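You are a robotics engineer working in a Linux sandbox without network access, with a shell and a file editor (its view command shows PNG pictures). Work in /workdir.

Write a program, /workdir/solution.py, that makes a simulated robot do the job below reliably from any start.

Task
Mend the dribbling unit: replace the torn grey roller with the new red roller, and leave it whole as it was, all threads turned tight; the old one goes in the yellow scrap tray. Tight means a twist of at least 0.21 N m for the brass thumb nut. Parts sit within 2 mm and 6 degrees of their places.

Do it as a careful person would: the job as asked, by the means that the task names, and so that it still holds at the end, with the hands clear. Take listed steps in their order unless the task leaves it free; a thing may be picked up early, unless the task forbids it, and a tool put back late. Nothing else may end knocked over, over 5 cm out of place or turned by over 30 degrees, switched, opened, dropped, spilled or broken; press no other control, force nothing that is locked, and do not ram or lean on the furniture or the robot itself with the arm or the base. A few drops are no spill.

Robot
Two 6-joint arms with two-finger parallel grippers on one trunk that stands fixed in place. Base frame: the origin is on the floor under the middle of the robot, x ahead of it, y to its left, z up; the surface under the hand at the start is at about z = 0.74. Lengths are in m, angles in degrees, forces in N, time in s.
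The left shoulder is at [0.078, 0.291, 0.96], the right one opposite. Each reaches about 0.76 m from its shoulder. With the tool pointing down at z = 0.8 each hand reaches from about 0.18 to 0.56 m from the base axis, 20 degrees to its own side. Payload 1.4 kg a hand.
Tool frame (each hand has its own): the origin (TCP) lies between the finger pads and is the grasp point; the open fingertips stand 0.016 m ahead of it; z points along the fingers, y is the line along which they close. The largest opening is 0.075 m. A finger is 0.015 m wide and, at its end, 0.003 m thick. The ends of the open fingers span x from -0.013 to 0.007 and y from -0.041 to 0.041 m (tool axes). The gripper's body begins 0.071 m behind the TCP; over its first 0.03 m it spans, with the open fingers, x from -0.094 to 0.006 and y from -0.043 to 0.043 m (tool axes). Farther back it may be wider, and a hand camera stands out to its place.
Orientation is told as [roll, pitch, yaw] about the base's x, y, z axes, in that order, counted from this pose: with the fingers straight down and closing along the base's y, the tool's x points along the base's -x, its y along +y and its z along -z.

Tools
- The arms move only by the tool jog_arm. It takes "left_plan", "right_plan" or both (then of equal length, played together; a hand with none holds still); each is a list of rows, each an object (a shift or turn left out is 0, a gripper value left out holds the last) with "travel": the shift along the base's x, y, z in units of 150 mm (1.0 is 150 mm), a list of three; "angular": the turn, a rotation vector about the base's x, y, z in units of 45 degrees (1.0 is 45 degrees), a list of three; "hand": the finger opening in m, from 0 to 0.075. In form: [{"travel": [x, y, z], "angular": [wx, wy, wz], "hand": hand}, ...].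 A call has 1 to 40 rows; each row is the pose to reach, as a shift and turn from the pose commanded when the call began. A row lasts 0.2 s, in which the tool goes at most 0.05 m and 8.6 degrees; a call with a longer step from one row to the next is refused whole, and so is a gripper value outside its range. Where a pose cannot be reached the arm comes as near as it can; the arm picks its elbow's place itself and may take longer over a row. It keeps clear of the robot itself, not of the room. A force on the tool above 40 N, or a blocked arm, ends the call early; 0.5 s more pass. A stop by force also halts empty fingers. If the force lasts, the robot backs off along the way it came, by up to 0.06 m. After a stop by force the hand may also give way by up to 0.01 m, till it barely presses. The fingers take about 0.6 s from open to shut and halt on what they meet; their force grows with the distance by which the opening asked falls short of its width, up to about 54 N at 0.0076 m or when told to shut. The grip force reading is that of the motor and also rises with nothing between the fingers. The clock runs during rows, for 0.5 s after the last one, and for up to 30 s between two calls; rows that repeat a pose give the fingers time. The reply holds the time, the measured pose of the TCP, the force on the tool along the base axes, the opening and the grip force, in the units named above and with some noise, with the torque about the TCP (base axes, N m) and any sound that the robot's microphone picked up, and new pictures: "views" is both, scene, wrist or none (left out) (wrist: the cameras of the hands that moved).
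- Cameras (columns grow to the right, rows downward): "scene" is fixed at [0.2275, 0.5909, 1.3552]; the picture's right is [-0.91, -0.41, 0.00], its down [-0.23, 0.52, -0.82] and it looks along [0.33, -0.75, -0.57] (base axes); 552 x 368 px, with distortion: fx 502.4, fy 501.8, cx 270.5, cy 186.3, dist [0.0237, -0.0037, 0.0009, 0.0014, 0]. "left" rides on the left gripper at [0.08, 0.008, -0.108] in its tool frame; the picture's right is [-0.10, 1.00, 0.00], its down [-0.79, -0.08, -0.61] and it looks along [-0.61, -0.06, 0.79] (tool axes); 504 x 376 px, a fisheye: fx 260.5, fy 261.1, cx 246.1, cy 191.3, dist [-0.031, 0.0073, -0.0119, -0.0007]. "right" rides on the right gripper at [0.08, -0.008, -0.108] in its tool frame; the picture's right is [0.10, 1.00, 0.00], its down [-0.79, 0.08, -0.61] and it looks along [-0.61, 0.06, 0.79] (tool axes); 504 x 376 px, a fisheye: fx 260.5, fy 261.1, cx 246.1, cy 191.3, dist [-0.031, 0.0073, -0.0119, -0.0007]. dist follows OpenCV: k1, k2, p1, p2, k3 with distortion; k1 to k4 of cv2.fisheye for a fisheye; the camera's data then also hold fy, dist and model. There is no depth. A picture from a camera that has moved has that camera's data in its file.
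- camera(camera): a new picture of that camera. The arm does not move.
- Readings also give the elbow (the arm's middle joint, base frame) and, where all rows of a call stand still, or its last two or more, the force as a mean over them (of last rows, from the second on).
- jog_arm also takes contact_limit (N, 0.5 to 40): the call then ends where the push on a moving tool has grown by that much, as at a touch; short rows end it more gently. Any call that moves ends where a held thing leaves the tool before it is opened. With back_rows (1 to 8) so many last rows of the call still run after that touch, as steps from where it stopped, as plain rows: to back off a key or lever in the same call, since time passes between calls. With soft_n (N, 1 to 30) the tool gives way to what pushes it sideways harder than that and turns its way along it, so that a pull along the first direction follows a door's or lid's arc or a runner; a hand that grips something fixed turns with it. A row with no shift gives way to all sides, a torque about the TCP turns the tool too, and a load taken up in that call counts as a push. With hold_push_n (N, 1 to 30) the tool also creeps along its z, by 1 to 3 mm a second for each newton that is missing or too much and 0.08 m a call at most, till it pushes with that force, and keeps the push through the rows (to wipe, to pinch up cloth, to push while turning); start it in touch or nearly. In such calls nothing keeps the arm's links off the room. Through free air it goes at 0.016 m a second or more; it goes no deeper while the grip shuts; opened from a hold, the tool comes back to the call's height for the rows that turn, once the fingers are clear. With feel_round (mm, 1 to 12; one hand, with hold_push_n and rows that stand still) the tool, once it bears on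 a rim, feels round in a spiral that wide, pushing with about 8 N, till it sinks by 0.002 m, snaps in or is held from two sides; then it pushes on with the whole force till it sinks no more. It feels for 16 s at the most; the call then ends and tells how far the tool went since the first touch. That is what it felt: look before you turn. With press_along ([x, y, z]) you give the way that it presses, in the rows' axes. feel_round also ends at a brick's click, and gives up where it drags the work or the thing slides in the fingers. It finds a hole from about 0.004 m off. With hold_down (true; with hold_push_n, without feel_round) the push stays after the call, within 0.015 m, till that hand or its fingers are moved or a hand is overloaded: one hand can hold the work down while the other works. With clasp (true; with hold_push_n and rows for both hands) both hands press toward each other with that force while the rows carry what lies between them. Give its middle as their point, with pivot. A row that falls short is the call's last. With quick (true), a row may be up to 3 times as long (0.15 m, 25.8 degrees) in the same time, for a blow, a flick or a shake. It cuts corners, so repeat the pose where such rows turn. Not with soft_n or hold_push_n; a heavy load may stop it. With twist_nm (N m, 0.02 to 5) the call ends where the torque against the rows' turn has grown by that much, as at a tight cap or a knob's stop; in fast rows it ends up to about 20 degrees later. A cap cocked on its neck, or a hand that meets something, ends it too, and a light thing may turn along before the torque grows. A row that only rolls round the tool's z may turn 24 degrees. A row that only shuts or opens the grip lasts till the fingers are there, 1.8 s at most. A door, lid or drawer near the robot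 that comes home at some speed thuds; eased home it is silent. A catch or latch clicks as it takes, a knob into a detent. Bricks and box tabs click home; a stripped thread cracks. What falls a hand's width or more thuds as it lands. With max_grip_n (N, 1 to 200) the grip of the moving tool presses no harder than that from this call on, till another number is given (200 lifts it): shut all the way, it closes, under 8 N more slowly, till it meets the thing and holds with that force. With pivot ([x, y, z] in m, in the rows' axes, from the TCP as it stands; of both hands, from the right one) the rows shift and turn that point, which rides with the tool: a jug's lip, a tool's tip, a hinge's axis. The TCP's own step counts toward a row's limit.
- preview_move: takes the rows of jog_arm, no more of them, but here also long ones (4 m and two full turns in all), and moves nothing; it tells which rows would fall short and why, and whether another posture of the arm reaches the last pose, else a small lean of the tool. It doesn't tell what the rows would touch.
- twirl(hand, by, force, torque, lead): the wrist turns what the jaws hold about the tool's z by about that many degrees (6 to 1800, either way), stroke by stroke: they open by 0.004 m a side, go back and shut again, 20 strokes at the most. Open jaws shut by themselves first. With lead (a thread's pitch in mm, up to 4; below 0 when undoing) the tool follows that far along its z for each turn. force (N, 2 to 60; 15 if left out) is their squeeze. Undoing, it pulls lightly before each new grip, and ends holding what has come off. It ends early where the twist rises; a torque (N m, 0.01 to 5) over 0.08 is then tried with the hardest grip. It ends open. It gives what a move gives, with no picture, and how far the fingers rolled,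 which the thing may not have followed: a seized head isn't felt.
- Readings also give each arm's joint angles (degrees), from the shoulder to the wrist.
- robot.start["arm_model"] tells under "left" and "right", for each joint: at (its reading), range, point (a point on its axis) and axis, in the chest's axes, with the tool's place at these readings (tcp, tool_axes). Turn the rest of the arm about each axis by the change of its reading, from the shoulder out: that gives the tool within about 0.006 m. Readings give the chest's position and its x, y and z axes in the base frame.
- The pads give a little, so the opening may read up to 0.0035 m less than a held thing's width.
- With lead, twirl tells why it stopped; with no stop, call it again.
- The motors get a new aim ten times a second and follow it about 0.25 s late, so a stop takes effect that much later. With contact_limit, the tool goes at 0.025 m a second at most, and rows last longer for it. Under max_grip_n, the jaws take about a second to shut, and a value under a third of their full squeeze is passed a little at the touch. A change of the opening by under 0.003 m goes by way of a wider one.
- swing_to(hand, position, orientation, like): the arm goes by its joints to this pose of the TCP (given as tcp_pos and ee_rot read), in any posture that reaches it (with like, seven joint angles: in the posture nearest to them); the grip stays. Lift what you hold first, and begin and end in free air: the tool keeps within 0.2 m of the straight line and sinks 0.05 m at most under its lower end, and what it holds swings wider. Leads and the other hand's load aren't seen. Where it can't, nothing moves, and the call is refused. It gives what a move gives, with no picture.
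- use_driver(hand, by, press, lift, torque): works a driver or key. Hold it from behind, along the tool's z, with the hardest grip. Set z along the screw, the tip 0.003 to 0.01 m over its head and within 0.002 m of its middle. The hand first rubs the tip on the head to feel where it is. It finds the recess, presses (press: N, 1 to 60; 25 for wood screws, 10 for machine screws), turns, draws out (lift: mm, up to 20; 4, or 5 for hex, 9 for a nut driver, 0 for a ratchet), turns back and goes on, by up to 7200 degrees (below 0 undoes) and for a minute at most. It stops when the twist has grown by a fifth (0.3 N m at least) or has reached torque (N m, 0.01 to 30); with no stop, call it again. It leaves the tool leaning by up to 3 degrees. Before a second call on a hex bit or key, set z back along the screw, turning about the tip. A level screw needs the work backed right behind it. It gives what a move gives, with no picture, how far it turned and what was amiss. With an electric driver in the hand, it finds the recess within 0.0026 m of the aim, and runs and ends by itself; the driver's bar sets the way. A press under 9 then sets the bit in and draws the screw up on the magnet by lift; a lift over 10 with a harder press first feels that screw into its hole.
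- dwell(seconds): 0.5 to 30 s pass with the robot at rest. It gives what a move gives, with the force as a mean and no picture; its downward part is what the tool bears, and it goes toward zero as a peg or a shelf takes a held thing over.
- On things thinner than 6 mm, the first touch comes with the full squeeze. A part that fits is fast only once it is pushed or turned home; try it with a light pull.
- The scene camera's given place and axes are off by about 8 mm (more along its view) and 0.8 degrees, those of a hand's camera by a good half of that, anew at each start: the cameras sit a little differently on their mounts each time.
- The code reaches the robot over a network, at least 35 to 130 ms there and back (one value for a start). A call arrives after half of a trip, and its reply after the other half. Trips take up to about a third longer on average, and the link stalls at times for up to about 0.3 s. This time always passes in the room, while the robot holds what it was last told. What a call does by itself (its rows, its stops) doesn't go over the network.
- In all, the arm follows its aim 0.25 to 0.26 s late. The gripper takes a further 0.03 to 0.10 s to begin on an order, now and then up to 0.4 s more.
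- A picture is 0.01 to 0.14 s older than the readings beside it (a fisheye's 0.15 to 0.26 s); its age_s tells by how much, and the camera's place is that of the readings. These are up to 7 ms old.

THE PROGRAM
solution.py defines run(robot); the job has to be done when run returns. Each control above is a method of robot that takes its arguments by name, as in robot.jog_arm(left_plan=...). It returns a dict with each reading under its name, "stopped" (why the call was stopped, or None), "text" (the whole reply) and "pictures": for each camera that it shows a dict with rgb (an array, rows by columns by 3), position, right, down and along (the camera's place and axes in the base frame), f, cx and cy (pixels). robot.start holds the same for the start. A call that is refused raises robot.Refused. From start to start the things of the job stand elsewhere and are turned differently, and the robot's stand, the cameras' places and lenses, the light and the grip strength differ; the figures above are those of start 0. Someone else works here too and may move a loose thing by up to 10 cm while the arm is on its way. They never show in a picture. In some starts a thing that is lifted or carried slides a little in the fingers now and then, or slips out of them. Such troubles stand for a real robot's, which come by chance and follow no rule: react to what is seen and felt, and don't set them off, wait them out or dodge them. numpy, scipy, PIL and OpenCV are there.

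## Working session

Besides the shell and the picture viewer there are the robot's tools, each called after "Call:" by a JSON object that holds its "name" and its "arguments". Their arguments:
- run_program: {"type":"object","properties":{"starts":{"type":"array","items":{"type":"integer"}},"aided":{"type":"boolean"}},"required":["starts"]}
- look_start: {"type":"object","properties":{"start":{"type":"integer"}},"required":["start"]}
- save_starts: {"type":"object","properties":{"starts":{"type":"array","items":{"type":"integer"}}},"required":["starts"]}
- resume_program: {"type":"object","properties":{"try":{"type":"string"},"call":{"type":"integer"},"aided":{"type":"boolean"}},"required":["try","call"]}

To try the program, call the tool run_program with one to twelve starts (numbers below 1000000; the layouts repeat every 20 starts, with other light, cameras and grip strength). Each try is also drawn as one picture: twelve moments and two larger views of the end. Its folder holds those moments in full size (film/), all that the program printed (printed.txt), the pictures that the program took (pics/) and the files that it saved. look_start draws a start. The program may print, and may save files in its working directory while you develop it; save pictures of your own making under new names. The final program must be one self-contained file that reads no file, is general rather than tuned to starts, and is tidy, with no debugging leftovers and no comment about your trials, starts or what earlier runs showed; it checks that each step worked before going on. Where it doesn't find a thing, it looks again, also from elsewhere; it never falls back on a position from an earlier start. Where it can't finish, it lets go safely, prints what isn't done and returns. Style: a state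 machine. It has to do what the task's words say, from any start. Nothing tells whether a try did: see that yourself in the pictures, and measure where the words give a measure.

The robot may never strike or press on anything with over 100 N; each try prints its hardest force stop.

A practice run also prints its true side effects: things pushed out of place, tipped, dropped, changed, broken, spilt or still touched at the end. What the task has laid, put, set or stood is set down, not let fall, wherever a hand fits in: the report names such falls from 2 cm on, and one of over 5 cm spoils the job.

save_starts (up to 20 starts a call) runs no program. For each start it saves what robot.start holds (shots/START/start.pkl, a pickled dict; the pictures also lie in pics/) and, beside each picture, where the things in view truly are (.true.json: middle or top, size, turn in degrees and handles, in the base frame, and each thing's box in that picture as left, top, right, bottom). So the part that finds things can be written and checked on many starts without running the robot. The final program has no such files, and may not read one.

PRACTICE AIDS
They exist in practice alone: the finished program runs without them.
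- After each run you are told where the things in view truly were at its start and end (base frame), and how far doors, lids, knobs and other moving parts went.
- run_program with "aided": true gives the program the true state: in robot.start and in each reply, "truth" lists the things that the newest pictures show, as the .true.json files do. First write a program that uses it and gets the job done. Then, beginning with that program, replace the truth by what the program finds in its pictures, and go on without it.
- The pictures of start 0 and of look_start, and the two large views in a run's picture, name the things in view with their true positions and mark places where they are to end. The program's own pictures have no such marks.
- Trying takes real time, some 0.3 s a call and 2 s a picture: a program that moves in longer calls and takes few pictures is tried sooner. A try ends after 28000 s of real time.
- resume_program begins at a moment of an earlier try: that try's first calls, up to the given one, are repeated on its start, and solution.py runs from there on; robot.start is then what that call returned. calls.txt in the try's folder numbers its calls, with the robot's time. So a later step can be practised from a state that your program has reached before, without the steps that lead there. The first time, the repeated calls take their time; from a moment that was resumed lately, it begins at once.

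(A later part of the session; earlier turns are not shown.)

```bash
cd /workdir; cat src/f_find.py src/g_bench.py
```

```text
# ----------------------------------------------------------------------------------- finding

def alike(colour):
    """The colours of the models that the picture does not tell from this one."""
    return (STEEL, DARK, GREY, WHITE, HOLE, FINGER) if colour == GREY else (colour,)


def covered(view, scene, colours=range(STEEL, FINGER + 1)):
    """Which pixels the scene's faces of some colours cover or nearly cover."""
    height, width = view.light.shape
    pixels = np.mgrid[:height:4, :width:4][::-1].reshape(2, -1).T + 1.5
    hit = np.isin(cast(view.local(scene), view.rays(pixels))[1], colours).reshape(-1, len(range(0, width, 4)))
    return ndimage.binary_dilation(hit).repeat(4, axis=0).repeat(4, axis=1)[:height, :width]


def window(view, pixels, share):
    """A grid over some pixels and a margin round them."""
    size = np.ptp(pixels, axis=0).max()
    low = np.maximum(pixels.min(axis=0) - share * size - 3, 0).astype(int)
    high = np.maximum(np.minimum(pixels.max(axis=0) + share * size + 3, view.light.shape[::-1]).astype(int), low)
    stride = 1 + int(size * (1 + 2 * share) / 70)
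    return np.mgrid[low[0]:high[0]:stride, low[1]:high[1]:stride].reshape(2, -1).T


def overlap(view, colour, moving, others):
    """How well the picture's patches of a colour and some shapes' faces of it cover each other."""
    pixels = window(view, view.project(np.vstack([apply(frame, shape.points) for shape, frame in moving])), 0.25)
    (depth, colours), (hider, behind) = (cast(view.local(things), view.rays(pixels)) for things in (moving, others))
    seen, expected = view.coloured(colour)[pixels[:, 1], pixels[:, 0]], colours == colour
    excused = ~expected & (np.isin(behind, alike(colour)) | (colour == GREY))
    counts = (hider >= depth) & ~excused & (view.valid[pixels[:, 1], pixels[:, 0]] > 0.5)
    return (counts & seen & expected).sum() / max((counts & (seen | expected)).sum(), 20)


def patches(view, colour, others):
    """The pixels of each patch of a colour that the known things do not account for."""
    mask = ndimage.binary_opening(view.coloured(colour) & ~covered(view, others, alike(colour)), np.ones((2, 2)))
    labels, count = ndimage.label(ndimage.binary_dilation(mask, np.ones((3, 3))))
    groups = [np.argwhere((labels == label) & mask)[:, ::-1] for label in range(1, count + 1)]
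    return [pixels for pixels in groups if len(pixels) >= 40]


def refit(view, colour, pieces, frame, others, basis, reaches):
    """Fits a thing from a guess of its pose; gives how sure the fit is, and the pose."""
    fit = Fit(view, placed(pieces, frame), others, basis, apply(frame, pieces[0][0].middle), reaches)
    frame = fit.motion @ frame
    return fit.match * overlap(view, colour, placed(pieces, frame), others), frame


def alone(kind):
    return [(kind.shape, np.eye(4))]


def surest(fits):
    return max(fits, key=lambda pair: pair[0], default=(0.0, None))


def recognise(view, kind, others, pieces=None):
    """Finds a thing that stands on the table from the patches of its colour; gives how sure, and its pose."""
    pieces, fits = pieces or alone(kind), []
    for pixels in patches(view, kind.colour, others):
        points = view.on_level(pixels, TABLE_Z + kind.top)[:, :2] / MM
        middle, sides, angle = cv2.minAreaRect(points.astype(np.float32))
        if 0.65 < max(sides) * MM / kind.length < 1.55 and norm(vec(*middle) - view.camera[:2, 3]) < 0.5:
            for half in (0, 180):
                guess = upright(vec(*middle, 0) + Z * (TABLE_Z + kind.rest), angle + half + 90 * (sides[0] > sides[1]))
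                if overlap(view, kind.colour, placed(pieces, guess), others) > 0.3:
                    fits.append(refit(view, kind.colour, pieces, guess, others, freedom((8, 8, 6), (2, 2, 7)), (20, 10, 5, 3)))
    return surest(fits)


def clearance(shape, frame, scene):
    """How far a shape stays from the table and the scene; below zero where it reaches into them."""
    points = apply(frame, shape.points[::3])
    return min(points[:, 2].min() - TABLE_Z, distance_to(scene, points).min())


def leads(view, kind, scene, others):
    """The patches that could be a thing, each with the point behind it on the table or the scene."""
    eye = view.camera[:3, 3]
    for pixels in patches(view, kind.colour, others):
        rays = view.rays(pixels)
        toward = unit_vector(rays.mean(axis=0))
        reach = min(cast(view.local(scene), toward[None])[0][0], norm(view.on_level(view.pixels(toward), TABLE_Z) - eye))
        if reach < 0.5 and 0.3 < 2 * reach * np.linalg.norm(rays - toward, axis=1).max() / kind.length < 1.9:
            yield pixels, apply(view.camera, toward * reach)


def explanations(view, kind, pixels, point, others):
    """Poses, in any attitude, in which a thing near a point would show as this patch; each with its worth."""
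    grid, mask = window(view, pixels, 0.4), np.zeros(view.light.shape, bool)
    mask[pixels[:, 1], pixels[:, 0]] = True
    seen, rays = mask[grid[:, 1], grid[:, 0]], view.rays(grid)
    hider, start = cast(view.local(others), rays)[0], apply(inverse(view.camera), point)
    for attitude in kind.tumbles if seen.sum() > 10 else ():
        middle = start - 20 * MM * unit_vector(start)
        for _ in range(3):
            frame = pose(apply(view.camera, middle)) @ attitude @ pose(-kind.shape.middle)
            depth, colours = cast(view.local([(kind.shape, frame)]), rays)
            shown = (colours == kind.colour) & (depth < hider + 2 * MM)
            scale = np.sqrt(shown.sum() / seen.sum())
            if not 0.4 < scale < 2:
                break
            direction = unit_vector(middle) + unit_vector(start) - unit_vector(rays[shown].mean(axis=0))
            middle = unit_vector(direction) * min(norm(middle) * scale ** 0.7, norm(start) + 8 * MM)
        else:
            away = abs(clearance(kind.shape, frame, others))
            yield (shown & seen).sum() / (shown | seen).sum() - 10 * max(away - 5 * MM, 0), frame


def distinct(kind, guesses, count):
    """The best few of some rated poses that differ from each other."""
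    def features(frame):
        return frame[:3, :3] if kind.axis is None else frame[:3, :3] @ kind.axis
    chosen = []
    for _, frame in sorted(guesses, key=lambda pair: -pair[0]):
        if len(chosen) < count and all(norm(features(frame) - features(other)) > 0.45
                                       or norm((frame - other)[:3, 3]) > 0.03 for other in chosen):
            chosen.append(frame)
    return chosen


def settled(shape, frame, scene):
    """The pose in which a shape that sinks straight down meets the table or the scene."""
    while clearance(shape, frame, scene) > 1 * MM:
        frame = shifted(frame, -Z * clearance(shape, frame, scene))
    return frame


class Table:
    """A map of the table top: where it was seen bare, and how high unknown things may stand."""
    CELL, CORNER, SIZE = 4 * MM, np.array([0.12, -0.7, TABLE_Z]), (190, 350)

    def __init__(self):
        self.cells = self.CORNER + self.CELL * np.dstack([*np.indices(self.SIZE), np.zeros(self.SIZE)])
        self.bare, self.taken, self.room, self.height = np.zeros((4, *self.SIZE))

    def add(self, view, scene, shaded=False):
        pixels = view.project(self.cells)
        distance = np.linalg.norm(self.cells - view.camera[:3, 3], axis=2)
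        weight = (sample(view.valid * ~covered(view, scene), pixels) > 0.99) * (distance < 0.6) / distance ** 2
        bare = sample(view.bare_table(shaded).astype(np.float32), pixels)
        self.bare += weight * bare
        self.taken += weight * (1 - bare)
        clutter = ndimage.binary_opening(self.taken > 0.7 * self.bare, np.ones((3, 3)))
        self.room = ndimage.distance_transform_edt((self.bare > 0) & ~clutter) * self.CELL
        self.height = clutter * 10 * MM + 1.4 * self.CELL * ndimage.distance_transform_edt(clutter)

    def at(self, layer, points):
        index = np.clip(np.rint((points - self.CORNER)[..., :2] / self.CELL), 0, np.array(self.SIZE) - 1).astype(int)
        return layer[index[..., 0], index[..., 1]]


# ------------------------------------------------------------------------ looking and moving

# Poses for the left hand, mirrored for the right: x, y, z in mm, yaw and lean in degrees.
PARK, PLAIN_VIEW = (240, 360, 970, 0, 5), (240, 360, 900, 0, -5)
LOOKOUTS = [(440, 250, 970, 0, 25), (440, 50, 970, -15, 25), (340, 170, 960, 0, 8), (360, 60, 970, -15, 8),
            (400, 380, 950, 15, 20), (500, 170, 930, 0, 30), (280, 80, 930, -20, 0)]
HOVER = 45 * MM
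SURE = 0.25


def station(hand, x, y, z, yaw, lean):
    return tool_at(vec(x, y * hand.side, z), yaw * hand.side, lean)


class Bench:
    """What is known of the things on the table, and how the hands look and move among them."""

    def __init__(self, robot):
        self.hands = [Hand(robot, "left"), Hand(robot, "right")]
        self.table, self.unit = Table(), None
        self.nuts = [Part("brass thumb nut", NUT_KIND, seat) for seat in NUT_SEATS.values()]
        self.bridge = Part("blue clamp bridge", BRIDGE_KIND, BRIDGE_SEAT)
        self.old = Part("torn grey roller", OLD_KIND, ROLLER_SEAT)
        self.new = Part("new red roller", NEW_KIND, ROLLER_SEAT)
        self.tray = Part("yellow scrap tray", TRAY_KIND)
        self.parts = self.nuts + [self.bridge, self.old, self.new, self.tray]
        self.hand, self.held, self.hold = self.hands[0], None, None
        self.random = np.random.default_rng(0)

    def scene(self, *without):
        """The unit and the parts whose places are known, but for the held one."""
        parts = [part for part in self.parts if not part.lost and part not in (self.held, *without)]
        return ([] if self.unit is None else [(RIG, self.unit)]) + [(part.kind.shape, part.frame) for part in parts]

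    def in_view(self, *without):
        """The scene as the working hand's camera sees it: with the fingers and what they hold."""
        carried = [] if self.held in (None, *without) else [(self.held.kind.shape, self.hand.pose @ self.hold)]
        return self.scene(*without) + self.hand.own() + carried

    def clearances(self, centres, radii, scene):
        """How far each ball stays from the table and the scene, and from unknown things."""
        above = centres[:, 2] - TABLE_Z - radii
        known = np.minimum(above + 2 * MM, distance_to(scene, centres) - radii) if scene else above
        return known, above - self.table.at(self.table.height, centres)

    def use(self, hand):
        """Makes way for the other hand, if that is the one to work next."""
        if hand is not self.hand:
            self.park()
            self.hand = hand

    def park(self):
        self.travel(station(self.hand, *PARK))

    def travel(self, goal, opening=None):
        """Goes up, over and down to a pose, no higher than the things on the way call for."""
        hand, start = self.hand, self.hand.goal
        centres, radii, _ = hand_spheres(max(hand.opening, opening or 0))
        if self.held:
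            load = apply(self.hold, self.held.kind.shape.points[::5])
            centres, radii = np.vstack([centres, load]), np.r_[radii, np.zeros(len(load))]
        for level in np.arange(min(start[2, 3], goal[2, 3]), 1.0, 0.012):
            try:
                up = hand.line(shifted(start, Z * max(level - start[2, 3], 0)))
                over = hand.line(shifted(goal, Z * max(level - goal[2, 3], 0)), up[-1])
                down = hand.line(goal, over[-1])
            except Trouble:
                break
            swept = np.vstack([apply(hand.pose_at(angles), centres) for angles in hand.rows(over, 0.012, 0.5) + over[:1]])
            known, unknown = self.clearances(swept, np.resize(radii, len(swept)), self.scene())
            if known.min() > 15 * MM and (unknown.min() > 5 * MM or level > TABLE_Z + 0.13):
                legs = [hand.rows(leg, step) for leg, step in ((up, 0.015), (over, 0.028), (down, 0.012))]
                return hand.play([row for leg in legs for row in leg + leg[-1:]], opening)
        raise Trouble(f"the {hand.name} hand has no clear way to {goal[:3, 3].round(3)}")

    def look(self, needs_unit=False):
        """Takes a picture and, if the unit shows in it, learns from that where the hand truly is."""
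        hand = self.hand
        view, tool = hand.look(), hand.pose
        fixed = [part for part in self.parts if part.seated and part is not self.held]
        unit = [(RIG, self.unit)] + [(part.kind.shape, part.frame) for part in fixed]
        for shift, degrees, reaches in ((4, 1.5, (16, 8, 4, 3)), (8, 3, (40, 24, 12, 6, 3, 3)))[:1 + needs_unit]:
            fit = Fit(view, unit, self.in_view(*fixed)[1:], freedom([shift] * 3, [degrees] * 3), tool[:3, 3], reaches)
            if fit.match > 0.38 and fit.count > 80:
                hand.learn(inverse(fit.motion) @ tool)
                view.camera = hand.pose @ hand.mount
                return view
        if needs_unit:
            raise Trouble("the unit does not show where it should")
        return view

    def sight(self, view, part, shifts, turns, reaches=(20, 10, 5, 3)):
        """Brings a part's pose up to date from a picture; tells whether it showed near its place."""
        sure, frame = refit(view, part.kind.colour, alone(part.kind), part.frame, self.in_view(part),
                            freedom(shifts, turns), reaches)
        if sure > SURE:
            part.frame = frame
        return sure > SURE

    def calibrate(self):
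        for hand in self.hands:
            hand.move(station(hand, *PARK), opening=0.075)
        for hand in self.hands:
            for shift in (vec(0, 0, 0), vec(40, 0, -20), vec(0, -60 * hand.side, 0), vec(60, 60 * hand.side, 0)):
                hand.move(shifted(station(hand, *PLAIN_VIEW), shift))
                if hand.calibrate(hand.look()):
                    break
            else:
                raise Trouble(f"the {hand.name} camera does not show the fingertips")
            hand.move(station(hand, *PARK))

    def register(self, view):
        """Finds the whole unit in a picture, with no guess, and learns the hand's pose from it."""
        hand, tool = self.hand, self.hand.pose
        sure, seen = recognise(view, UNIT_KIND, hand.own(), WHOLE_UNIT)
        if sure < 0.3:
            return
        if self.unit is None:
            level = nudged(seen, np.r_[0, 0, 0, np.cross(seen[:3, 2], Z)], tool[:3, 3])
            self.unit = upright([*level[:2, 3], TABLE_Z], yaw_of(level))
            for part in self.nuts + [self.bridge, self.old]:
                part.frame, part.lost, part.seated = self.unit @ part.seat, False, True
        hand.learn(self.unit @ inverse(seen) @ tool)
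        view.camera = hand.pose @ hand.mount

    def spot(self, view, part, to_beat=0.0):
        """Looks for a part that stands on the table; tells what the sighting is worth, near ones most."""
        sure, frame = recognise(view, part.kind, self.in_view(part))
        if sure < SURE:
            return 0.0
        ray = frame[:3, 3] - view.camera[:3, 3]
        if sure / norm(ray) > to_beat:
            part.lies_at(upright(frame[:3, 3] + ray * (TABLE_Z + part.kind.rest - frame[2, 3]) / ray[2], yaw_of(frame)))
        return sure / norm(ray)

    def survey(self):
        """Finds the unit, the new roller and the tray, and maps the table around them."""
        views, best = [], {self.new: 0.0, self.tray: 0.0}
        for lookouts in (LOOKOUTS[:3], LOOKOUTS[3:]):
            for hand, lookout in itertools.product(self.hands, lookouts):
                self.use(hand)
                self.travel(station(hand, *lookout))
                view = hand.look()
                self.register(view)
                if hand.sightings:
                    views.append((view, hand.own()))
                    best = {part: max(worth, self.spot(view, part, worth)) for part, worth in best.items()}
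            if all(hand.sightings for hand in self.hands) and all(best.values()):
                for view, fingers_then in views:
                    self.table.add(view, self.scene() + fingers_then)
                return
        missing = [part.name for part in best if part.lost] if all(hand.sightings for hand in self.hands) else ["unit"]
        raise Trouble("not found: " + ", ".join(missing))

    def search(self, part):
        """Looks for a lost part from here, then from each hand's lookouts, and follows up what shows."""
        last, examined = settled(part.kind.shape, part.frame, self.scene())[:3, 3], []
        hands = sorted(self.hands, key=lambda hand: hand is not self.hand)
        for hand, lookout in [(self.hand, None), *itertools.product(hands, LOOKOUTS)]:
            if lookout:
                self.use(hand)
                self.travel(station(hand, *lookout), 0.075)
            view = self.look()
            if part is self.tray:
                if self.spot(view, part):
                    return
                continue
            points = [point for _, point in leads(view, part.kind, self.scene(), self.in_view())]
            points = [point for point in points if all(norm(point - other) > 0.025 for other in examined)]
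            for point in sorted(points, key=lambda point: norm(point - last))[:2] + [last] * (lookout is None):
                examined.append(point)
                if self.examine(part, point):
                    return
        raise Trouble(f"the {part.name} is nowhere to be seen")

    def viewpoints(self, point):
        """The hand, and two poses of it, to see a point from two sides; no poses if no hand gets there."""
        above, aim = np.r_[point[:2], max(point[2] + 0.085, TABLE_Z + 0.11)], point + 10 * MM * Z
        centres, radii, _ = hand_spheres(0.075)
        pairs = []
        for hand in self.hands:
            rated = {}
            for yaw in np.arange(-105, 106, 15) + self.random.uniform(-7, 7):
                tool = tool_at(above, yaw, 22)
                eye = (tool @ hand.mount)[:3, 3]
                hidden = cast(placed(self.scene(), pose(-eye)), unit_vector(aim - eye)[None])[0][0] < norm(aim - eye) - 12 * MM
                if self.clearances(apply(tool, centres), radii, [])[1].min() > 0:
                    rated[yaw] = min(hand.ease(tool), 25) * (0.3 if hidden else 1) * (1 if hand is self.hand else 0.7)
            pairs += [(min(rated[first], rated[second]), hand, [tool_at(above, first, 22), tool_at(above, second, 22)])
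                      for first, second in itertools.combinations(rated, 2) if 55 < second - first < 80]
        worth, hand, tools = max(pairs, key=lambda pair: pair[0], default=(0, None, []))
        return hand, tools if worth > 2 else []

    def look_closely(self, point):
        """Two views of a point from different sides, each with the fingers as they stood."""
        hand, tools = self.viewpoints(point)
        sights = []
        for tool in tools:
            self.use(hand)
            self.travel(tool, 0.075)
            sights.append((self.look(), hand.own()))
        return sights

    def verify(self, part, sights):
        """Checks that a part shows where it belongs; if not, it counts as loose or lost from now on."""
        home = self.unit @ part.seat if part.seated else part.frame
        slack = 1.5 if part.seated else 6
        fits = [refit(view, part.kind.colour, alone(part.kind), home, self.scene(part) + own,
                      freedom([slack] * 3, [slack] * 3), (12, 6, 3, 3)) for view, own in sights]
        frames = [frame for sure, frame in fits if sure > SURE]
        if not part.seated and frames:
            part.lies_at(frames[0])
        elif not frames:
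            part.lose()
            raise Trouble(f"the {part.name} is not where it was left")
        elif min(norm((frame - home)[:3, 3]) for frame in frames) > 1.5 * MM:
            part.frame, part.tight, part.seated = frames[0], False, part in self.nuts

    def examine(self, part, point):
        """Looks at a point closely, and finds a part near it however it lies."""
        kind, fits = part.kind, []
        sights = [(view, self.scene() + own) for view, own in self.look_closely(point)]
        seeds = [settled(kind.shape, part.frame, self.scene()), self.unit @ part.seat]
        for (view, others), (second, second_others) in itertools.permutations(sights):
            guesses = [guess for pixels, near in leads(view, kind, self.scene(), others) if norm(near - point) < 0.1
                       for guess in explanations(view, kind, pixels, near, others)]
            for frame in distinct(kind, guesses, 7) + [seed for seed in seeds if norm(seed[:3, 3] - point) < 0.1]:
                sure, frame = refit(view, kind.colour, alone(kind), frame, others, freedom([7] * 3, [12] * 3), (24, 12, 6, 3, 3))
                if sure > SURE and clearance(kind.shape, frame, self.scene()) > -7 * MM:
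                    again, frame = refit(second, kind.colour, alone(kind), frame, second_others, freedom([2] * 3, [3] * 3), (8, 4, 3))
                    fits.append((np.sqrt(sure * again), frame))
        sure, frame = surest(fits)
        if sure > 0.33:
            part.lies_at(frame)
        return not part.lost
```

```bash
cd /workdir; cat src/h_carry.py
```

```text
# ---------------------------------------------------------------------------------- carrying

def turned(part, frames):
    """These poses of a part, each in all the turns that leave the part the same."""
    return [frame @ spin for frame in frames for spin in part.kind.turns]


class Porter(Bench):
    """Chooses grasps and free spots, picks parts up and puts them down."""

    def merit(self, hand, part, tool):
        """How comfortably a hand holds a part in a pose; minus infinity where it cannot."""
        if tool[2, 2] > -0.65 or abs(tool[2, 1]) > 0.45:
            return -np.inf
        centres, radii, tips = hand_spheres(part.kind.opening)
        known, unknown = (values / MM for values in self.clearances(apply(tool, centres), radii, self.scene(part)))
        margins = [5 * known[tips].min(), 1.5 * (known[~tips].min() - 3), 16]
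        for height in (0, 1.5 * HOVER):
            if min(margins) > 0:
                margins.append(hand.ease(shifted(tool, Z * height)) - 4)
        if min(margins) <= 0:
            return -np.inf
        return min(margins) - 0.4 * np.clip(8 - unknown[~tips].min(), 0, 40) - 12 * abs(tool[2, 1])

    def merits(self, part, grasps, frames, wanted=True):
        """Merit by hand, grasp and frame; of the hands' grasps only the wanted ones are rated."""
        table = np.full((len(self.hands), len(grasps), len(frames)), -np.inf)
        for hand, index in np.argwhere(np.broadcast_to(wanted, table.shape[:2])):
            grasp, cost = grasps[index]
            table[hand, index] = [self.merit(self.hands[hand], part, frame @ grasp) - cost for frame in frames]
        return table

    def parking(self, part, rolls=(0,)):
        """Poses for a part on bare table, clear of everything, as near to the unit as may be."""
        shape, scene = part.kind.shape, self.scene(part)
        grid = np.array([(x, y, 0) for x in np.arange(-0.21, 0.04, 0.015) for y in np.arange(-0.3, 0.31, 0.015)])
        grid = self.unit[:3, 3] + grid[np.argsort(np.linalg.norm(grid + 0.05 * X, axis=1))]
        spots = []
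        for yaw in part.kind.yaws if rolls == (0,) else range(0, 360, 30):
            points = grid[:, None] + apply(spun(Z, yaw), shape.points[::4] * [1, 1, 0])
            things = distance_to(scene, (points + 5 * MM * Z).reshape(-1, 3)).reshape(len(grid), -1)
            free = grid[(self.table.at(self.table.room, points).min(axis=1) > 16 * MM) & (things.min(axis=1) > 32 * MM)]
            for _ in range(5 if rolls == (0,) else 3):
                if len(free):
                    for roll in rolls:
                        attitude = spun(Z, yaw) @ spun(Y, roll)
                        spots.append(shifted(attitude, free[0] - Z * apply(attitude, shape.points)[:, 2].min()))
                    free = free[np.linalg.norm(free - free[0], axis=1) > 0.06]
        return spots

    def detour(self, part, taking, leaving):
        """Merit, by hand, grasp and free spot, of stopping there for another grasp; and the spots."""
        spots = self.parking(part)
        wanted = [np.isfinite(table) & (table >= np.sort(table, axis=None)[-3]) for table in (taking, leaving)]
        between = self.merits(part, part.kind.grasps, turned(part, spots), wanted[0] | wanted[1])
        between = between.reshape(*taking.shape, len(spots), len(part.kind.turns)).max(axis=3)
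        onward = np.minimum(between, leaving[..., None]).max(axis=(0, 1))
        return np.minimum(np.minimum(between, taking[..., None]), onward), spots

    def carry(self, part, places):
        """Takes a part to one of some places, or a step nearer to where a grasp gets it there."""
        grasps, sources = part.kind.grasps, turned(part, [part.frame])
        start = self.merits(part, grasps, sources)
        taking, leaving = start.max(axis=2), self.merits(part, grasps, turned(part, places)).max(axis=2, initial=-np.inf)
        values, by_spot = np.minimum(taking, leaving), None
        if values.max() < 3 and np.isfinite(taking.max()):
            table, spots = self.detour(part, taking, leaving)
            if table.max(initial=-np.inf) > values.max() + 4:
                values, by_spot = table.max(axis=2), table
        if not np.isfinite(values.max()):
            return self.rescue(part)
        best = self.take(part, grasps, sources, start, values)
        self.put(places if by_spot is None else [spot for spot, value in zip(spots, by_spot[best]) if value > values[best] - 2])

    def rescue(self, part):
        """Takes an awkwardly lying part as it can be had, and sets it down as near to upright as it gets."""
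        grasps, sources = part.kind.rescues, turned(part, [part.frame])
        start = self.merits(part, grasps, sources)
        taking = start.max(axis=2)
        for rolls in part.kind.stands:
            places = turned(part, self.parking(part, rolls))
            values = np.minimum(taking, self.merits(part, grasps, places, np.isfinite(taking)).max(axis=2, initial=-np.inf))
            if np.isfinite(values.max()):
                self.take(part, grasps, sources, start, values)
                return self.set_down()
        raise Trouble(f"no hand can take the {part.name} as it lies")

    def take(self, part, grasps, sources, start, values):
        """Picks a part up with the hand and the grasp of most value, and tells which they are."""
        best = np.unravel_index(np.argmax(values + [[hand is self.hand] for hand in self.hands]), values.shape)
        self.use(self.hands[best[0]])
        part.frame = sources[start[best].argmax()]
        self.pick(part, grasps[best[1]][0])
        return best

    def pick(self, part, grasp):
        hand, kind = self.hand, part.kind
        self.travel(shifted(part.frame @ grasp, Z * HOVER), kind.opening)
        for height, slack in ((18 * MM, 5), (0, 2)):
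            view, planned = self.look(part.seated), part.frame
            shifts, turns = ((0.5, 0.5, 0.5), (0.3, 0.3, 0.3)) if part.seated else ((slack, slack, slack / 2), (2, 2, slack))
            if not self.sight(view, part, shifts, turns) or gap(part.frame, planned) > 0.025:
                part.lose()
                raise Trouble(f"the {part.name} is no longer where it was seen")
            if part is self.new and height:
                self.check_gear(view)
            hand.creep(shifted(part.frame @ grasp, Z * height))
        hand.grip(kind.width - 9 * MM)
        self.lift(part, 30 * MM)

    def check_gear(self, view):
        """Makes sure at which end the new roller has its gear."""
        part, basis = self.new, freedom((2, 2, 2), (1, 1, 2))
        (kept, _), (swapped, frame) = (refit(view, RED, alone(part.kind), part.frame @ spun(Z, half), self.in_view(part),
                                             basis, (7, 3, 3)) for half in (0, 180))
        if swapped > kept:
            part.lies_at(frame)
            raise Trouble("the new roller lies the other way round")

    def lift(self, part, height):
        """Lifts the part that the fingers have shut on, and sees how it sits in them."""
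        hand = self.hand
        self.held, self.hold, part.seated = part, inverse(hand.pose) @ part.frame, False
        self.feel_hold()
        hand.rise(height)
        self.see_hold(self.look())

    def holds(self):
        return self.held is not None and abs(self.hand.opening - self.held.kind.width + 1 * MM) < 4 * MM

    def feel_hold(self):
        if not self.holds():
            raise Trouble(f"the fingers do not hold the {self.held.name}")

    def see_hold(self, view, needed=False):
        """Brings up to date how the held part sits between the fingers."""
        self.feel_hold()
        part, tool = self.held, self.hand.pose
        for basis, reaches in ((freedom((1.5, 1, 1.5), (1, 3, 1), tool), (10, 5, 3, 3)),
                               (freedom((5, 1, 5), (2, 12, 2), tool), (40, 20, 10, 5, 3, 3))):
            sure, frame = refit(view, part.kind.colour, alone(part.kind), tool @ self.hold, self.in_view(part), basis, reaches)
            if sure > 0.33:
                self.hold = inverse(tool) @ frame
                return
        if needed:
            raise Trouble(f"the {part.name} does not show between the fingers")

    def choose(self, places):
        """The best of some places for the held part, as it sits in the fingers now; None if none will do."""
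        frames, grasp = turned(self.held, places), inverse(self.hold)
        values = [self.merit(self.hand, self.held, frame @ grasp) - gap(frame @ grasp, self.hand.goal) / 0.03 for frame in frames]
        return frames[int(np.argmax(values))] if np.isfinite(max(values, default=-np.inf)) else None

    def set_down(self):
        """Puts the held part on a free spot, upright if the hand can."""
        for rolls in self.held.kind.stands:
            places = self.parking(self.held, rolls)
            if self.choose(places) is not None:
                return self.put(places)
        raise Trouble(f"there is no free spot for the {self.held.name}")

    def put(self, places):
        """Sets the held part down in its seat, in the tray or on the table."""
        part, hand, place = self.held, self.hand, self.choose(places)
        if place is None:
            raise Trouble(f"the {part.name} does not get to its place as it is held")
        seating = norm((self.unit @ part.seat - place)[:3, 3]) < 10 * MM
        heights = part.kind.hovers if seating else (35 * MM, 10 * MM)
        self.travel(shifted(place, Z * heights[0]) @ inverse(self.hold))
        view = self.look(seating)
        self.see_hold(view, seating)
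        if not seating:
            place = self.confirm(view, place)
        for height in heights[1:]:
            hand.creep(shifted(place, Z * height) @ inverse(self.hold))
            self.see_hold(self.look(seating), seating)
        if seating:
            self.align(place, heights[-1])
        self.lower(place, seating)
        self.release(place, seating)

    def confirm(self, view, place):
        """Sees that the tray, or the bare table, is still under a place; gives the place as it is now."""
        tray, part = self.tray, self.held
        if self.in_tray(place):
            within = inverse(tray.frame) @ place
            if not self.sight(view, tray, (6, 6, 3), (1, 1, 4), (30, 14, 7, 3)):
                tray.lose()
                raise Trouble("the tray is no longer where it was seen")
            return tray.frame @ within
        self.table.add(view, self.in_view(), shaded=True)
        if self.table.at(self.table.room, apply(place, part.kind.shape.points)).min() < 6 * MM:
            raise Trouble(f"something lies where the {part.name} was to go")
        return place

    def in_tray(self, frame):
        return not self.tray.lost and (np.abs(inverse(self.tray.frame) @ frame)[:3, 3] < vec(50, 75, 30)).all()

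    def miss(self, place):
        """How far the held part is from a place, along the table and upward."""
        frame, ends = self.hand.pose @ self.hold, np.outer([-0.4, 0.4], Y) * self.held.kind.length
        errors = apply(frame, ends) - apply(place, ends)
        return np.linalg.norm(errors[:, :2], axis=1).max(), errors[:, 2].mean()

    def align(self, place, height):
        for _ in range(3):
            if self.miss(place)[0] < 1 * MM:
                return
            self.hand.rise(6 * MM)
            self.hand.creep(shifted(place, Z * height) @ inverse(self.hold))
            self.see_hold(self.look(True), True)

    def lower(self, place, seating):
        """Lets the held part sink onto its place; where it catches on a rim, feels for the way in."""
        hand = self.hand
        try:
            hand.press(int(self.miss(place)[1] / (2 * MM)) + 4)
            for options in ({}, {"feel_round": 3}, {})[:3 if seating else 1]:
                if self.miss(place)[1] > 3 * MM:
                    hand.press(5 if options else min(int(self.miss(place)[1] / (2 * MM)) + 3, 20), **options)
        finally:
            hand.rest()
        self.feel_hold()
        if self.miss(place)[1] > (3.5 if seating else 8) * MM:
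            raise Trouble(f"the {self.held.name} does not go down into its place")

    def release(self, place, seating):
        part, hand = self.held, self.hand
        hand.grip(part.kind.width + 11 * MM)
        self.held, part.frame = None, place if seating else hand.pose @ self.hold
        hand.rise(30 * MM)
        if not self.sight(self.look(seating), part, (2, 2, 2), (4, 4, 3), (14, 7, 3, 3)):
            part.lose()
            raise Trouble(f"the {part.name} is not where it was put")
        if seating and norm((part.frame - place)[:3, 3]) > 2 * MM:
            raise Trouble(f"the {part.name} does not sit in its seat")
        part.seated = seating
        part.lies_at(place if seating else part.frame)

    def let_go(self):
        """As a last resort, lowers what is held till it bears on something and opens the fingers."""
        if self.held:
            self.hand.press(39)
            self.hand.rest()
            self.hand.grip(self.held.kind.opening)
            self.held = None
            self.hand.rise(HOVER)
```

```bash
cd /workdir; cat src/i_job.py; cat dev/trace.py dev/mk.sh
```

```text
# -------------------------------------------------------------------------------- thumb nuts

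PITCH, THREAD_TURNS = 1 * MM, 6
NUT_OPEN, NUT_SHUT = 38 * MM, 18 * MM
TIGHT_TWIST = 0.4


class Spanner:
    """Turns a thumb nut on its stud, stroke by stroke, with a hand that leans to reach it."""

    def __init__(self, bench, nut):
        self.bench, self.nut, self.seat = bench, nut, bench.unit @ nut.seat
        windows = [(self.window(hand), hand) for hand in bench.hands]
        (self.low, self.high), self.hand = max(windows, key=lambda pair: np.ptp(pair[0]) + 25 * (pair[1] is bench.hand))
        if self.high - self.low < 30:
            raise Trouble("no hand has room to turn the thumb nut")

    @property
    def height(self):
        return self.nut.frame[2, 3] - self.seat[2, 3]

    def grasp(self, yaw, lift=0.0):
        return shifted(self.seat @ nut_grasp(yaw), Z * (self.height + lift))

    def window(self, hand):
        """The widest range of yaws, 120 degrees at the most, in which a hand's joints are at ease."""
        yaws = np.arange(-110, 111, 5)
        eases = np.array([hand.ease(self.grasp(yaw)) for yaw in yaws])
        ranges = [(end - start, eases[start:end + 1].min(), start, end)
                  for start in range(len(yaws)) for end in range(start, min(start + 25, len(yaws)))]
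        _, _, start, end = max((entry for entry in ranges if entry[1] > 16), default=(0, 0, 0, 0))
        return yaws[start], yaws[end]

    def yaw(self):
        return yaw_of(inverse(self.seat) @ self.hand.pose)

    def arc(self, start, end, lift=0.0):
        return [self.grasp(yaw, lift) for yaw in np.linspace(start, end, int(abs(end - start) / 5) + 2)]

    def approach(self, start, end):
        """Comes over the nut and sees where the hand truly is along the strokes to come."""
        bench, hand = self.bench, self.hand
        bench.use(hand)
        bench.travel(self.grasp(end, 35 * MM), NUT_OPEN)
        bench.look(True)
        for yaw in (end, (start + end) / 2, start):
            hand.play(hand.rows(hand.chain(self.arc(self.yaw(), yaw, 14 * MM))))
            bench.look(True)

    def take_hold(self, yaw):
        """Opens the fingers, swings back above the nut and grips it again."""
        hand = self.hand
        back = hand.chain(self.arc(self.yaw(), yaw, 12 * MM))
        down = hand.chain([self.grasp(yaw)], back[-1])
        hand.play([hand.target, back[1], back[1]] + hand.rows(back[1:], pace=1.2) + back[-1:] + hand.rows(down, 0.006), NUT_OPEN)
        hand.grip(NUT_SHUT)
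        if abs(hand.opening - NUT_KIND.width + 1 * MM) > 4 * MM or gap(hand.pose, hand.goal) > 8 * MM:
            raise Trouble("the fingers missed the thumb nut")

    def stroke(self, start, end, **options):
        """One grip and turn; tells by how many turns it moved the nut, and whether it was stopped."""
        self.take_hold(start)
        before, stopped = self.yaw(), False
        try:
            self.hand.play(self.hand.rows(self.hand.chain(self.arc(start, end))), **options)
        except Stopped:
            stopped = True
        turns = (self.yaw() - before) / 360
        self.nut.frame = shifted(self.seat, Z * np.clip(self.height + turns * PITCH, 0, THREAD_TURNS * PITCH))
        return abs(turns), stopped

    def comes_off(self):
        """Pulls lightly at the gripped nut; a free one rises with the hand."""
        hand, before = self.hand, self.hand.pose[2, 3]
        try:
            hand.rise(11 * MM)
        except Stopped:
            return False
        free = hand.pose[2, 3] - before > 6 * MM and hand.opening > NUT_KIND.width - 5 * MM
        if free:
            self.nut.frame = shifted(self.nut.frame, Z * (hand.pose[2, 3] - before))
        else:
            hand.rise(-11 * MM)
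        return free

    def unscrew(self):
        """Turns the nut till it comes off the stud, and lifts it."""
        self.approach(self.low, self.high)
        turns, self.nut.tight = self.height / PITCH, False
        while turns < THREAD_TURNS + 0.05:
            turns += max(self.stroke(self.low, self.high)[0], 0.1)
        for _ in range(3 * THREAD_TURNS):
            self.stroke(self.low, (self.low + 2 * self.high) / 3)
            if self.comes_off():
                return self.bench.lift(self.nut, 18 * MM)
            self.stroke(self.low, self.high)
        raise Trouble("the thumb nut does not come off")

    def screw_on(self):
        """Runs the nut down till it bears on the bridge, and tightens it."""
        self.approach(self.high, self.low)
        turns = 0.0
        while turns < 2 * THREAD_TURNS:
            moved, stopped = self.stroke(self.high, self.low, twist_nm=0.2)
            turns += max(moved, 0.1)
            if stopped and any(self.tighten(yaw) for yaw in self.high - np.array([8, 20, 33])):
                self.hand.grip(NUT_OPEN)
                self.hand.rest()
                self.hand.rise(30 * MM)
                return
        raise Trouble("the thumb nut does not get tight")

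    def tighten(self, start):
        """Turns on in small steps; tells whether the twist grew to what tight calls for, with a margin."""
        hand, twists = self.hand, [0.0]
        self.take_hold(start)
        slack = hand.torque[2]
        for yaw in np.arange(start - 3, max(start - 45, self.low), -3):
            hand.play(hand.chain([self.grasp(yaw)])[1:] * 2)
            twists.append(hand.torque[2] - slack)
            if min(twists[-2:]) > TIGHT_TWIST - 0.05 and twists[-1] > TIGHT_TWIST:
                return True
            if twists[-1] < max(twists) - 0.2:
                break
        return False


# ------------------------------------------------------------------------- the state machine

State = Enum("State", "SURVEY REMOVE_NUT REMOVE_BRIDGE SCRAP_OLD FIT_NEW FIT_BRIDGE FIT_NUT INSPECT RECOVER GIVE_UP DONE")
TASKS = {State.SURVEY: "find the unit, the new roller and the tray", State.REMOVE_NUT: "take the thumb nuts off",
         State.REMOVE_BRIDGE: "take the bridge off", State.SCRAP_OLD: "put the torn roller in the tray",
         State.FIT_NEW: "fit the new roller", State.FIT_BRIDGE: "put the bridge back",
         State.FIT_NUT: "screw the thumb nuts on tight", State.INSPECT: "look the unit over"}
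TROUBLES, VISITS = 8, 20


class Job:
    """Each state's method does one step and gives the next state; trouble leads to RECOVER."""

    def __init__(self, robot):
        self.bench, self.setbacks = Porter(robot), (Trouble, robot.Refused)
        self.state = self.task = State.SURVEY
        self.troubles, self.visits, self.surveyed = Counter(), Counter(), False

    def run(self):
        while self.state is not State.DONE:
            self.step()

    def step(self):
        if self.state in TASKS:
            self.task = self.state
            self.visits[self.task] += 1
        if self.troubles[self.task] >= TROUBLES or self.visits[self.task] > VISITS:
            self.state = State.GIVE_UP
        try:
            self.state = getattr(self, self.state.name.lower())()
        except self.setbacks as trouble:
            print(f"Trying to {TASKS[self.task]}: {trouble}")
            self.troubles[self.task] += 1
            self.state = State.RECOVER

    def next_state(self):
        """What is to be done next, as things stand."""
        bench = self.bench
        if not self.surveyed:
            return State.SURVEY
        scrapped = bench.in_tray(bench.old.frame)
        if not (bench.new.seated and bench.bridge.seated) and not all(nut.on_table for nut in bench.nuts):
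            return State.REMOVE_NUT
        if not bench.new.seated and not bench.bridge.on_table:
            return State.REMOVE_BRIDGE
        steps = ((scrapped, State.SCRAP_OLD), (bench.new.seated, State.FIT_NEW), (bench.bridge.seated, State.FIT_BRIDGE),
                 (all(nut.tight for nut in bench.nuts), State.FIT_NUT))
        return next((state for done, state in steps if not done), State.INSPECT)

    def survey(self):
        self.bench.calibrate()
        self.bench.survey()
        self.surveyed = True
        return self.next_state()

    def remove_nut(self):
        bench = self.bench
        nut = min((nut for nut in bench.nuts if not nut.on_table), key=lambda nut: nut.seated)
        if nut.seated:
            Spanner(bench, nut).unscrew()
            bench.set_down()
        else:
            bench.carry(nut, bench.parking(nut))
        return self.next_state()

    def remove_bridge(self):
        bench = self.bench
        bench.carry(bench.bridge, bench.parking(bench.bridge))
        return self.next_state()

    def scrap_old(self):
        bench = self.bench
        beds = [upright(vec(0, y, 17), yaw + half) for y in (-17, 17) for yaw in (-35, 0, 35) for half in (0, 180)]
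        bench.carry(bench.old, [bench.tray.frame @ bed for bed in beds])
        return self.next_state()

    def fit(self, part, rise=0.0):
        self.bench.carry(part, [shifted(self.bench.unit @ part.seat, Z * rise)])
        return self.next_state()

    def fit_new(self):
        return self.fit(self.bench.new)

    def fit_bridge(self):
        return self.fit(self.bench.bridge)

    def fit_nut(self):
        nut = min((nut for nut in self.bench.nuts if not nut.tight), key=lambda nut: (nut.on_table, not nut.seated))
        if not nut.seated:
            return self.fit(nut, THREAD_TURNS * PITCH)
        Spanner(self.bench, nut).screw_on()
        nut.tight = True
        return self.next_state()

    def inspect(self):
        """Measures each part's place in the unit, sees the torn roller in the tray, and takes the hands away."""
        bench = self.bench
        for parts in (bench.nuts + [bench.bridge, bench.new], [bench.old]):
            sights = bench.look_closely(bench.unit[:3, 3] + 50 * MM * Z if parts[0].seated else bench.old.frame[:3, 3])
            for part in parts:
                bench.verify(part, sights)
        if self.next_state() is not State.INSPECT:
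            return self.next_state()
        bench.park()
        print("The new roller is in, both thumb nuts are tight and the torn roller lies in the tray.")
        return State.DONE

    def recover(self):
        """Gets clear, sets down what is held, and finds again what was lost."""
        bench = self.bench
        self.get_clear()
        if bench.held:
            bench.see_hold(bench.look())
            bench.set_down()
        for part in bench.parts if self.surveyed else ():
            if part.lost:
                bench.search(part)
        return self.next_state()

    def get_clear(self):
        bench, hand = self.bench, self.bench.hand
        if not bench.holds():
            if bench.held:
                bench.held.frame = hand.pose @ bench.hold
                bench.held.lose()
                bench.held = None
            hand.grip(min(hand.opening + 12 * MM, 0.075))
        hand.rise(max(TABLE_Z + 0.115 - hand.goal[2, 3], 0))

    def give_up(self):
        """Lets go of what is held where it has something under it, takes the hands away and tells what is left."""
        bench = self.bench
        for action in (self.get_clear, lambda: bench.held and bench.set_down(), bench.let_go, bench.park):
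            try:
                action()
            except self.setbacks as trouble:
                print(f"Letting go: {trouble}")
        print("Not done: " + "; ".join(task for state, task in TASKS.items() if state.value >= self.task.value))
        return State.DONE


def run(robot):
    Job(robot).run()

import pickle,time,traceback,os
np.set_printoptions(precision=2,suppress=True,linewidth=200,formatter={'float':lambda x:'%.1f'%x})
LOG=[];DEV={'calls':0}
def fmt(tw): return np.r_[tw[:3]*1000,np.degrees(tw[3:])]
def pz(T): return 'None' if T is None else '(%.0f %.0f %.1f y%.0f t%.0f)'%(*(T[:3,3]*1000),yaw_of(T),np.degrees(np.arccos(min(abs(T[2,2]),1))) if T[2,2]<-0.5 and DEV.get('tool',1) else tilt_of(T))
def say(*a): print('%4d|'%DEV['calls'],*a,flush=True)
def truths(name):
    return ' '.join('%s y%.0f t%.0f'%((np.array(t['centre'])*1000).round().astype(int),t['yaw'],t.get('tilt',-1)) for t in DEV.get('truth') or [] if t['name']==name and 'centre' in t)
class Spy:
    def __init__(s,r): s.r=r; s.start=r.start; s.Refused=r.Refused
    def __getattr__(s,k):
        if k.startswith('__'): raise AttributeError(k)
        def f(**kw):
            DEV['calls']+=1; rep=getattr(s.r,k)(**kw)
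            if rep.get('truth'): DEV['truth']=rep['truth']
            extra=[l for l in rep['text'].split('\n') if l.startswith(('stopped','left hand','right hand','sound','the mic','heard')) or 'sound' in l or 'microphone' in l]
            if extra: say('   !',k,extra)
            if k=='camera': DEV['pic']=rep['pictures'][kw['camera']]
            return rep
        return f
_look=Hand.look
def look(self):
    view=_look(self); b=DEV['job'].bench
    LOG.append(dict(hand=self.name,call=DEV['calls'],pic=DEV['pic'],read=self.read,angles=self.angles,opening=self.opening,mount=self.mount,truth=DEV.get('truth'),camera=view.camera,view=view,unit=b.unit,frames=[p.frame for p in b.parts],lost=[p.lost for p in b.parts],seated=[p.seated for p in b.parts],held=b.parts.index(b.held) if b.held else None,hold=b.hold))
    return view
Hand.look=look
_learn=Hand.learn
def learn(self,T):
    f=DEV.get('fit'); say('    learn',self.name[0],'%.2f n%.0f'%(f.match,f.count),fmt(difference(T,self.pose))); _learn(self,T)
Hand.learn=learn
_Fit=Fit.__init__
def fit_init(self,*a,**k): _Fit(self,*a,**k); DEV['fit']=self
Fit.__init__=fit_init
_refit=refit
def refit(view,colour,pieces,frame,*a):
    s,T=_refit(view,colour,pieces,frame,*a); say('    refit c%d %.2f m%.2f'%(colour,s,DEV['fit'].match),'(%.0f %.0f %.1f y%.0f t%.0f)'%(*(T[:3,3]*1000),yaw_of(T),tilt_of(T)),fmt(difference(T,frame))); return s,T
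def wrap_method(cls,name,after=None):
    old=getattr(cls,name)
    def f(self,*a,**k):
        t0=time.time()
        try: r=old(self,*a,**k)
        except Exception as e:
            if not isinstance(e,Trouble): say(traceback.format_exc())
            raise
        say(' ',name,after(self,r,*a) if after else '','%.0fs'%(time.time()-t0)); return r
    setattr(cls,name,f)
def hs(h): return '%s %s lag %s o%.1f F%s Tz%.2f'%(h.name[0],pz(h.pose),fmt(difference(h.pose,h.goal))[:3],h.opening*1000,h.force,h.torque[2])
wrap_method(Bench,'travel',lambda s,r,*a:hs(s.hand))
wrap_method(Bench,'examine',lambda s,r,p,x:'%s %s %s %s'%(r,x*1000,pz(p.frame),truths(p.name)))
wrap_method(Hand,'creep',lambda s,r,*a:hs(s))
wrap_method(Hand,'press',lambda s,r,*a:hs(s))
wrap_method(Hand,'rise',lambda s,r,*a:hs(s))
wrap_method(Porter,'lift',lambda s,r,p,h:p.name+' '+truths(p.name))
wrap_method(Porter,'choose',lambda s,r,*a:pz(r))
wrap_method(Porter,'merits',lambda s,r,*a:str(r.max(axis=(1,2),initial=-np.inf).round(0).tolist()))
wrap_method(Porter,'align',lambda s,r,p,h:str(np.array(s.miss(p))*1000)+truths(s.held.name))
wrap_method(Porter,'lower',lambda s,r,p,x:str(np.array(s.miss(p))*1000)+truths(s.held.name))
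wrap_method(Porter,'release',lambda s,r,*a:' | '.join(truths(p.name) for p in s.parts[1:5]))
wrap_method(Spanner,'__init__',lambda s,r,*a:'%s %d %d'%(s.hand.name,s.low,s.high))
wrap_method(Spanner,'stroke',lambda s,r,*a:'%.0f %s h%.1f %s %s'%(r[0]*360,'STOP' if r[1] else '',s.height*1000,hs(s.hand),truths(s.nut.name)))
wrap_method(Spanner,'comes_off',lambda s,r,*a:str(r))
wrap_method(Spanner,'tighten',lambda s,r,*a:'%s %s %s'%(r,hs(s.hand),truths(s.nut.name)))
def snapshot(job):
    b=job.bench
    return dict(job={k:(v.name if isinstance(v,State) else v) for k,v in vars(job).items() if k in ('state','task','surveyed')},unit=b.unit,table=vars(b.table),hand=b.hands.index(b.hand),held=b.parts.index(b.held) if b.held else None,hold=b.hold,
        parts=[{k:v for k,v in vars(p).items() if k!='kind'} for p in b.parts],
        hands=[dict({k:v for k,v in vars(h).items() if k not in ('robot','nominal','linkage','reply')},zero=h.linkage.zero) for h in b.hands])
def restore(job,robot,path):
    S=pickle.load(open(path,'rb')); b=job.bench
    for k,v in S['job'].items(): setattr(job,k,State[v] if isinstance(v,str) else v)
    b.unit,b.hold,b.hand=S['unit'],S['hold'],b.hands[S['hand']]; vars(b.table).update(S['table']); b.held=None if S['held'] is None else b.parts[S['held']]
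    for p,d in zip(b.parts,S['parts']): vars(p).update(d)
    for h,d in zip(b.hands,S['hands']):
        z=d.pop('zero'); vars(h).update(d); h.nominal=Linkage(*h.model); h.linkage=Linkage(*h.model); h.linkage.zero=z
    r=robot.dwell(seconds=0.5)
    for h in b.hands: h.note(r)
_step=Job.step
def step(self):
    if self.surveyed: pickle.dump(snapshot(self),open('ck_%03d_%s.pkl'%(DEV['calls'],self.state.name),'wb'))
    say('==========>',self.state.name,'%.0fs'%(time.time()-DEV['t0'])); _step(self)
Job.step=step
def run(robot):
    DEV['t0']=time.time()
    if 'RESUME' in globals():
        robot.start.setdefault('pictures',{}); S0=pickle.load(open('/workdir/shots/0/start.pkl','rb'))
        spy=Spy(robot); spy.start=S0; job=DEV['job']=Job(spy); restore(job,spy,RESUME); DEV['calls']+=int(os.path.basename(RESUME)[3:6])
    else: job=DEV['job']=Job(Spy(robot))
    try: globals().get('main',Job.run)(job)
    finally:
        for l in LOG: l['camera']=l.pop('view').camera
        pickle.dump(dict(log=LOG,table=(job.bench.table.room,job.bench.table.height),start={k:v for k,v in robot.start.items() if k!='pictures'}),open('log.pkl','wb'))
#!/bin/bash
cd /workdir; cat src/[a-z]_*.py > solution.py
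for f in "$@"; do cat dev/$f >> solution.py; done
python3 -c "import ast;ast.parse(open('/workdir/solution.py').read())"
```

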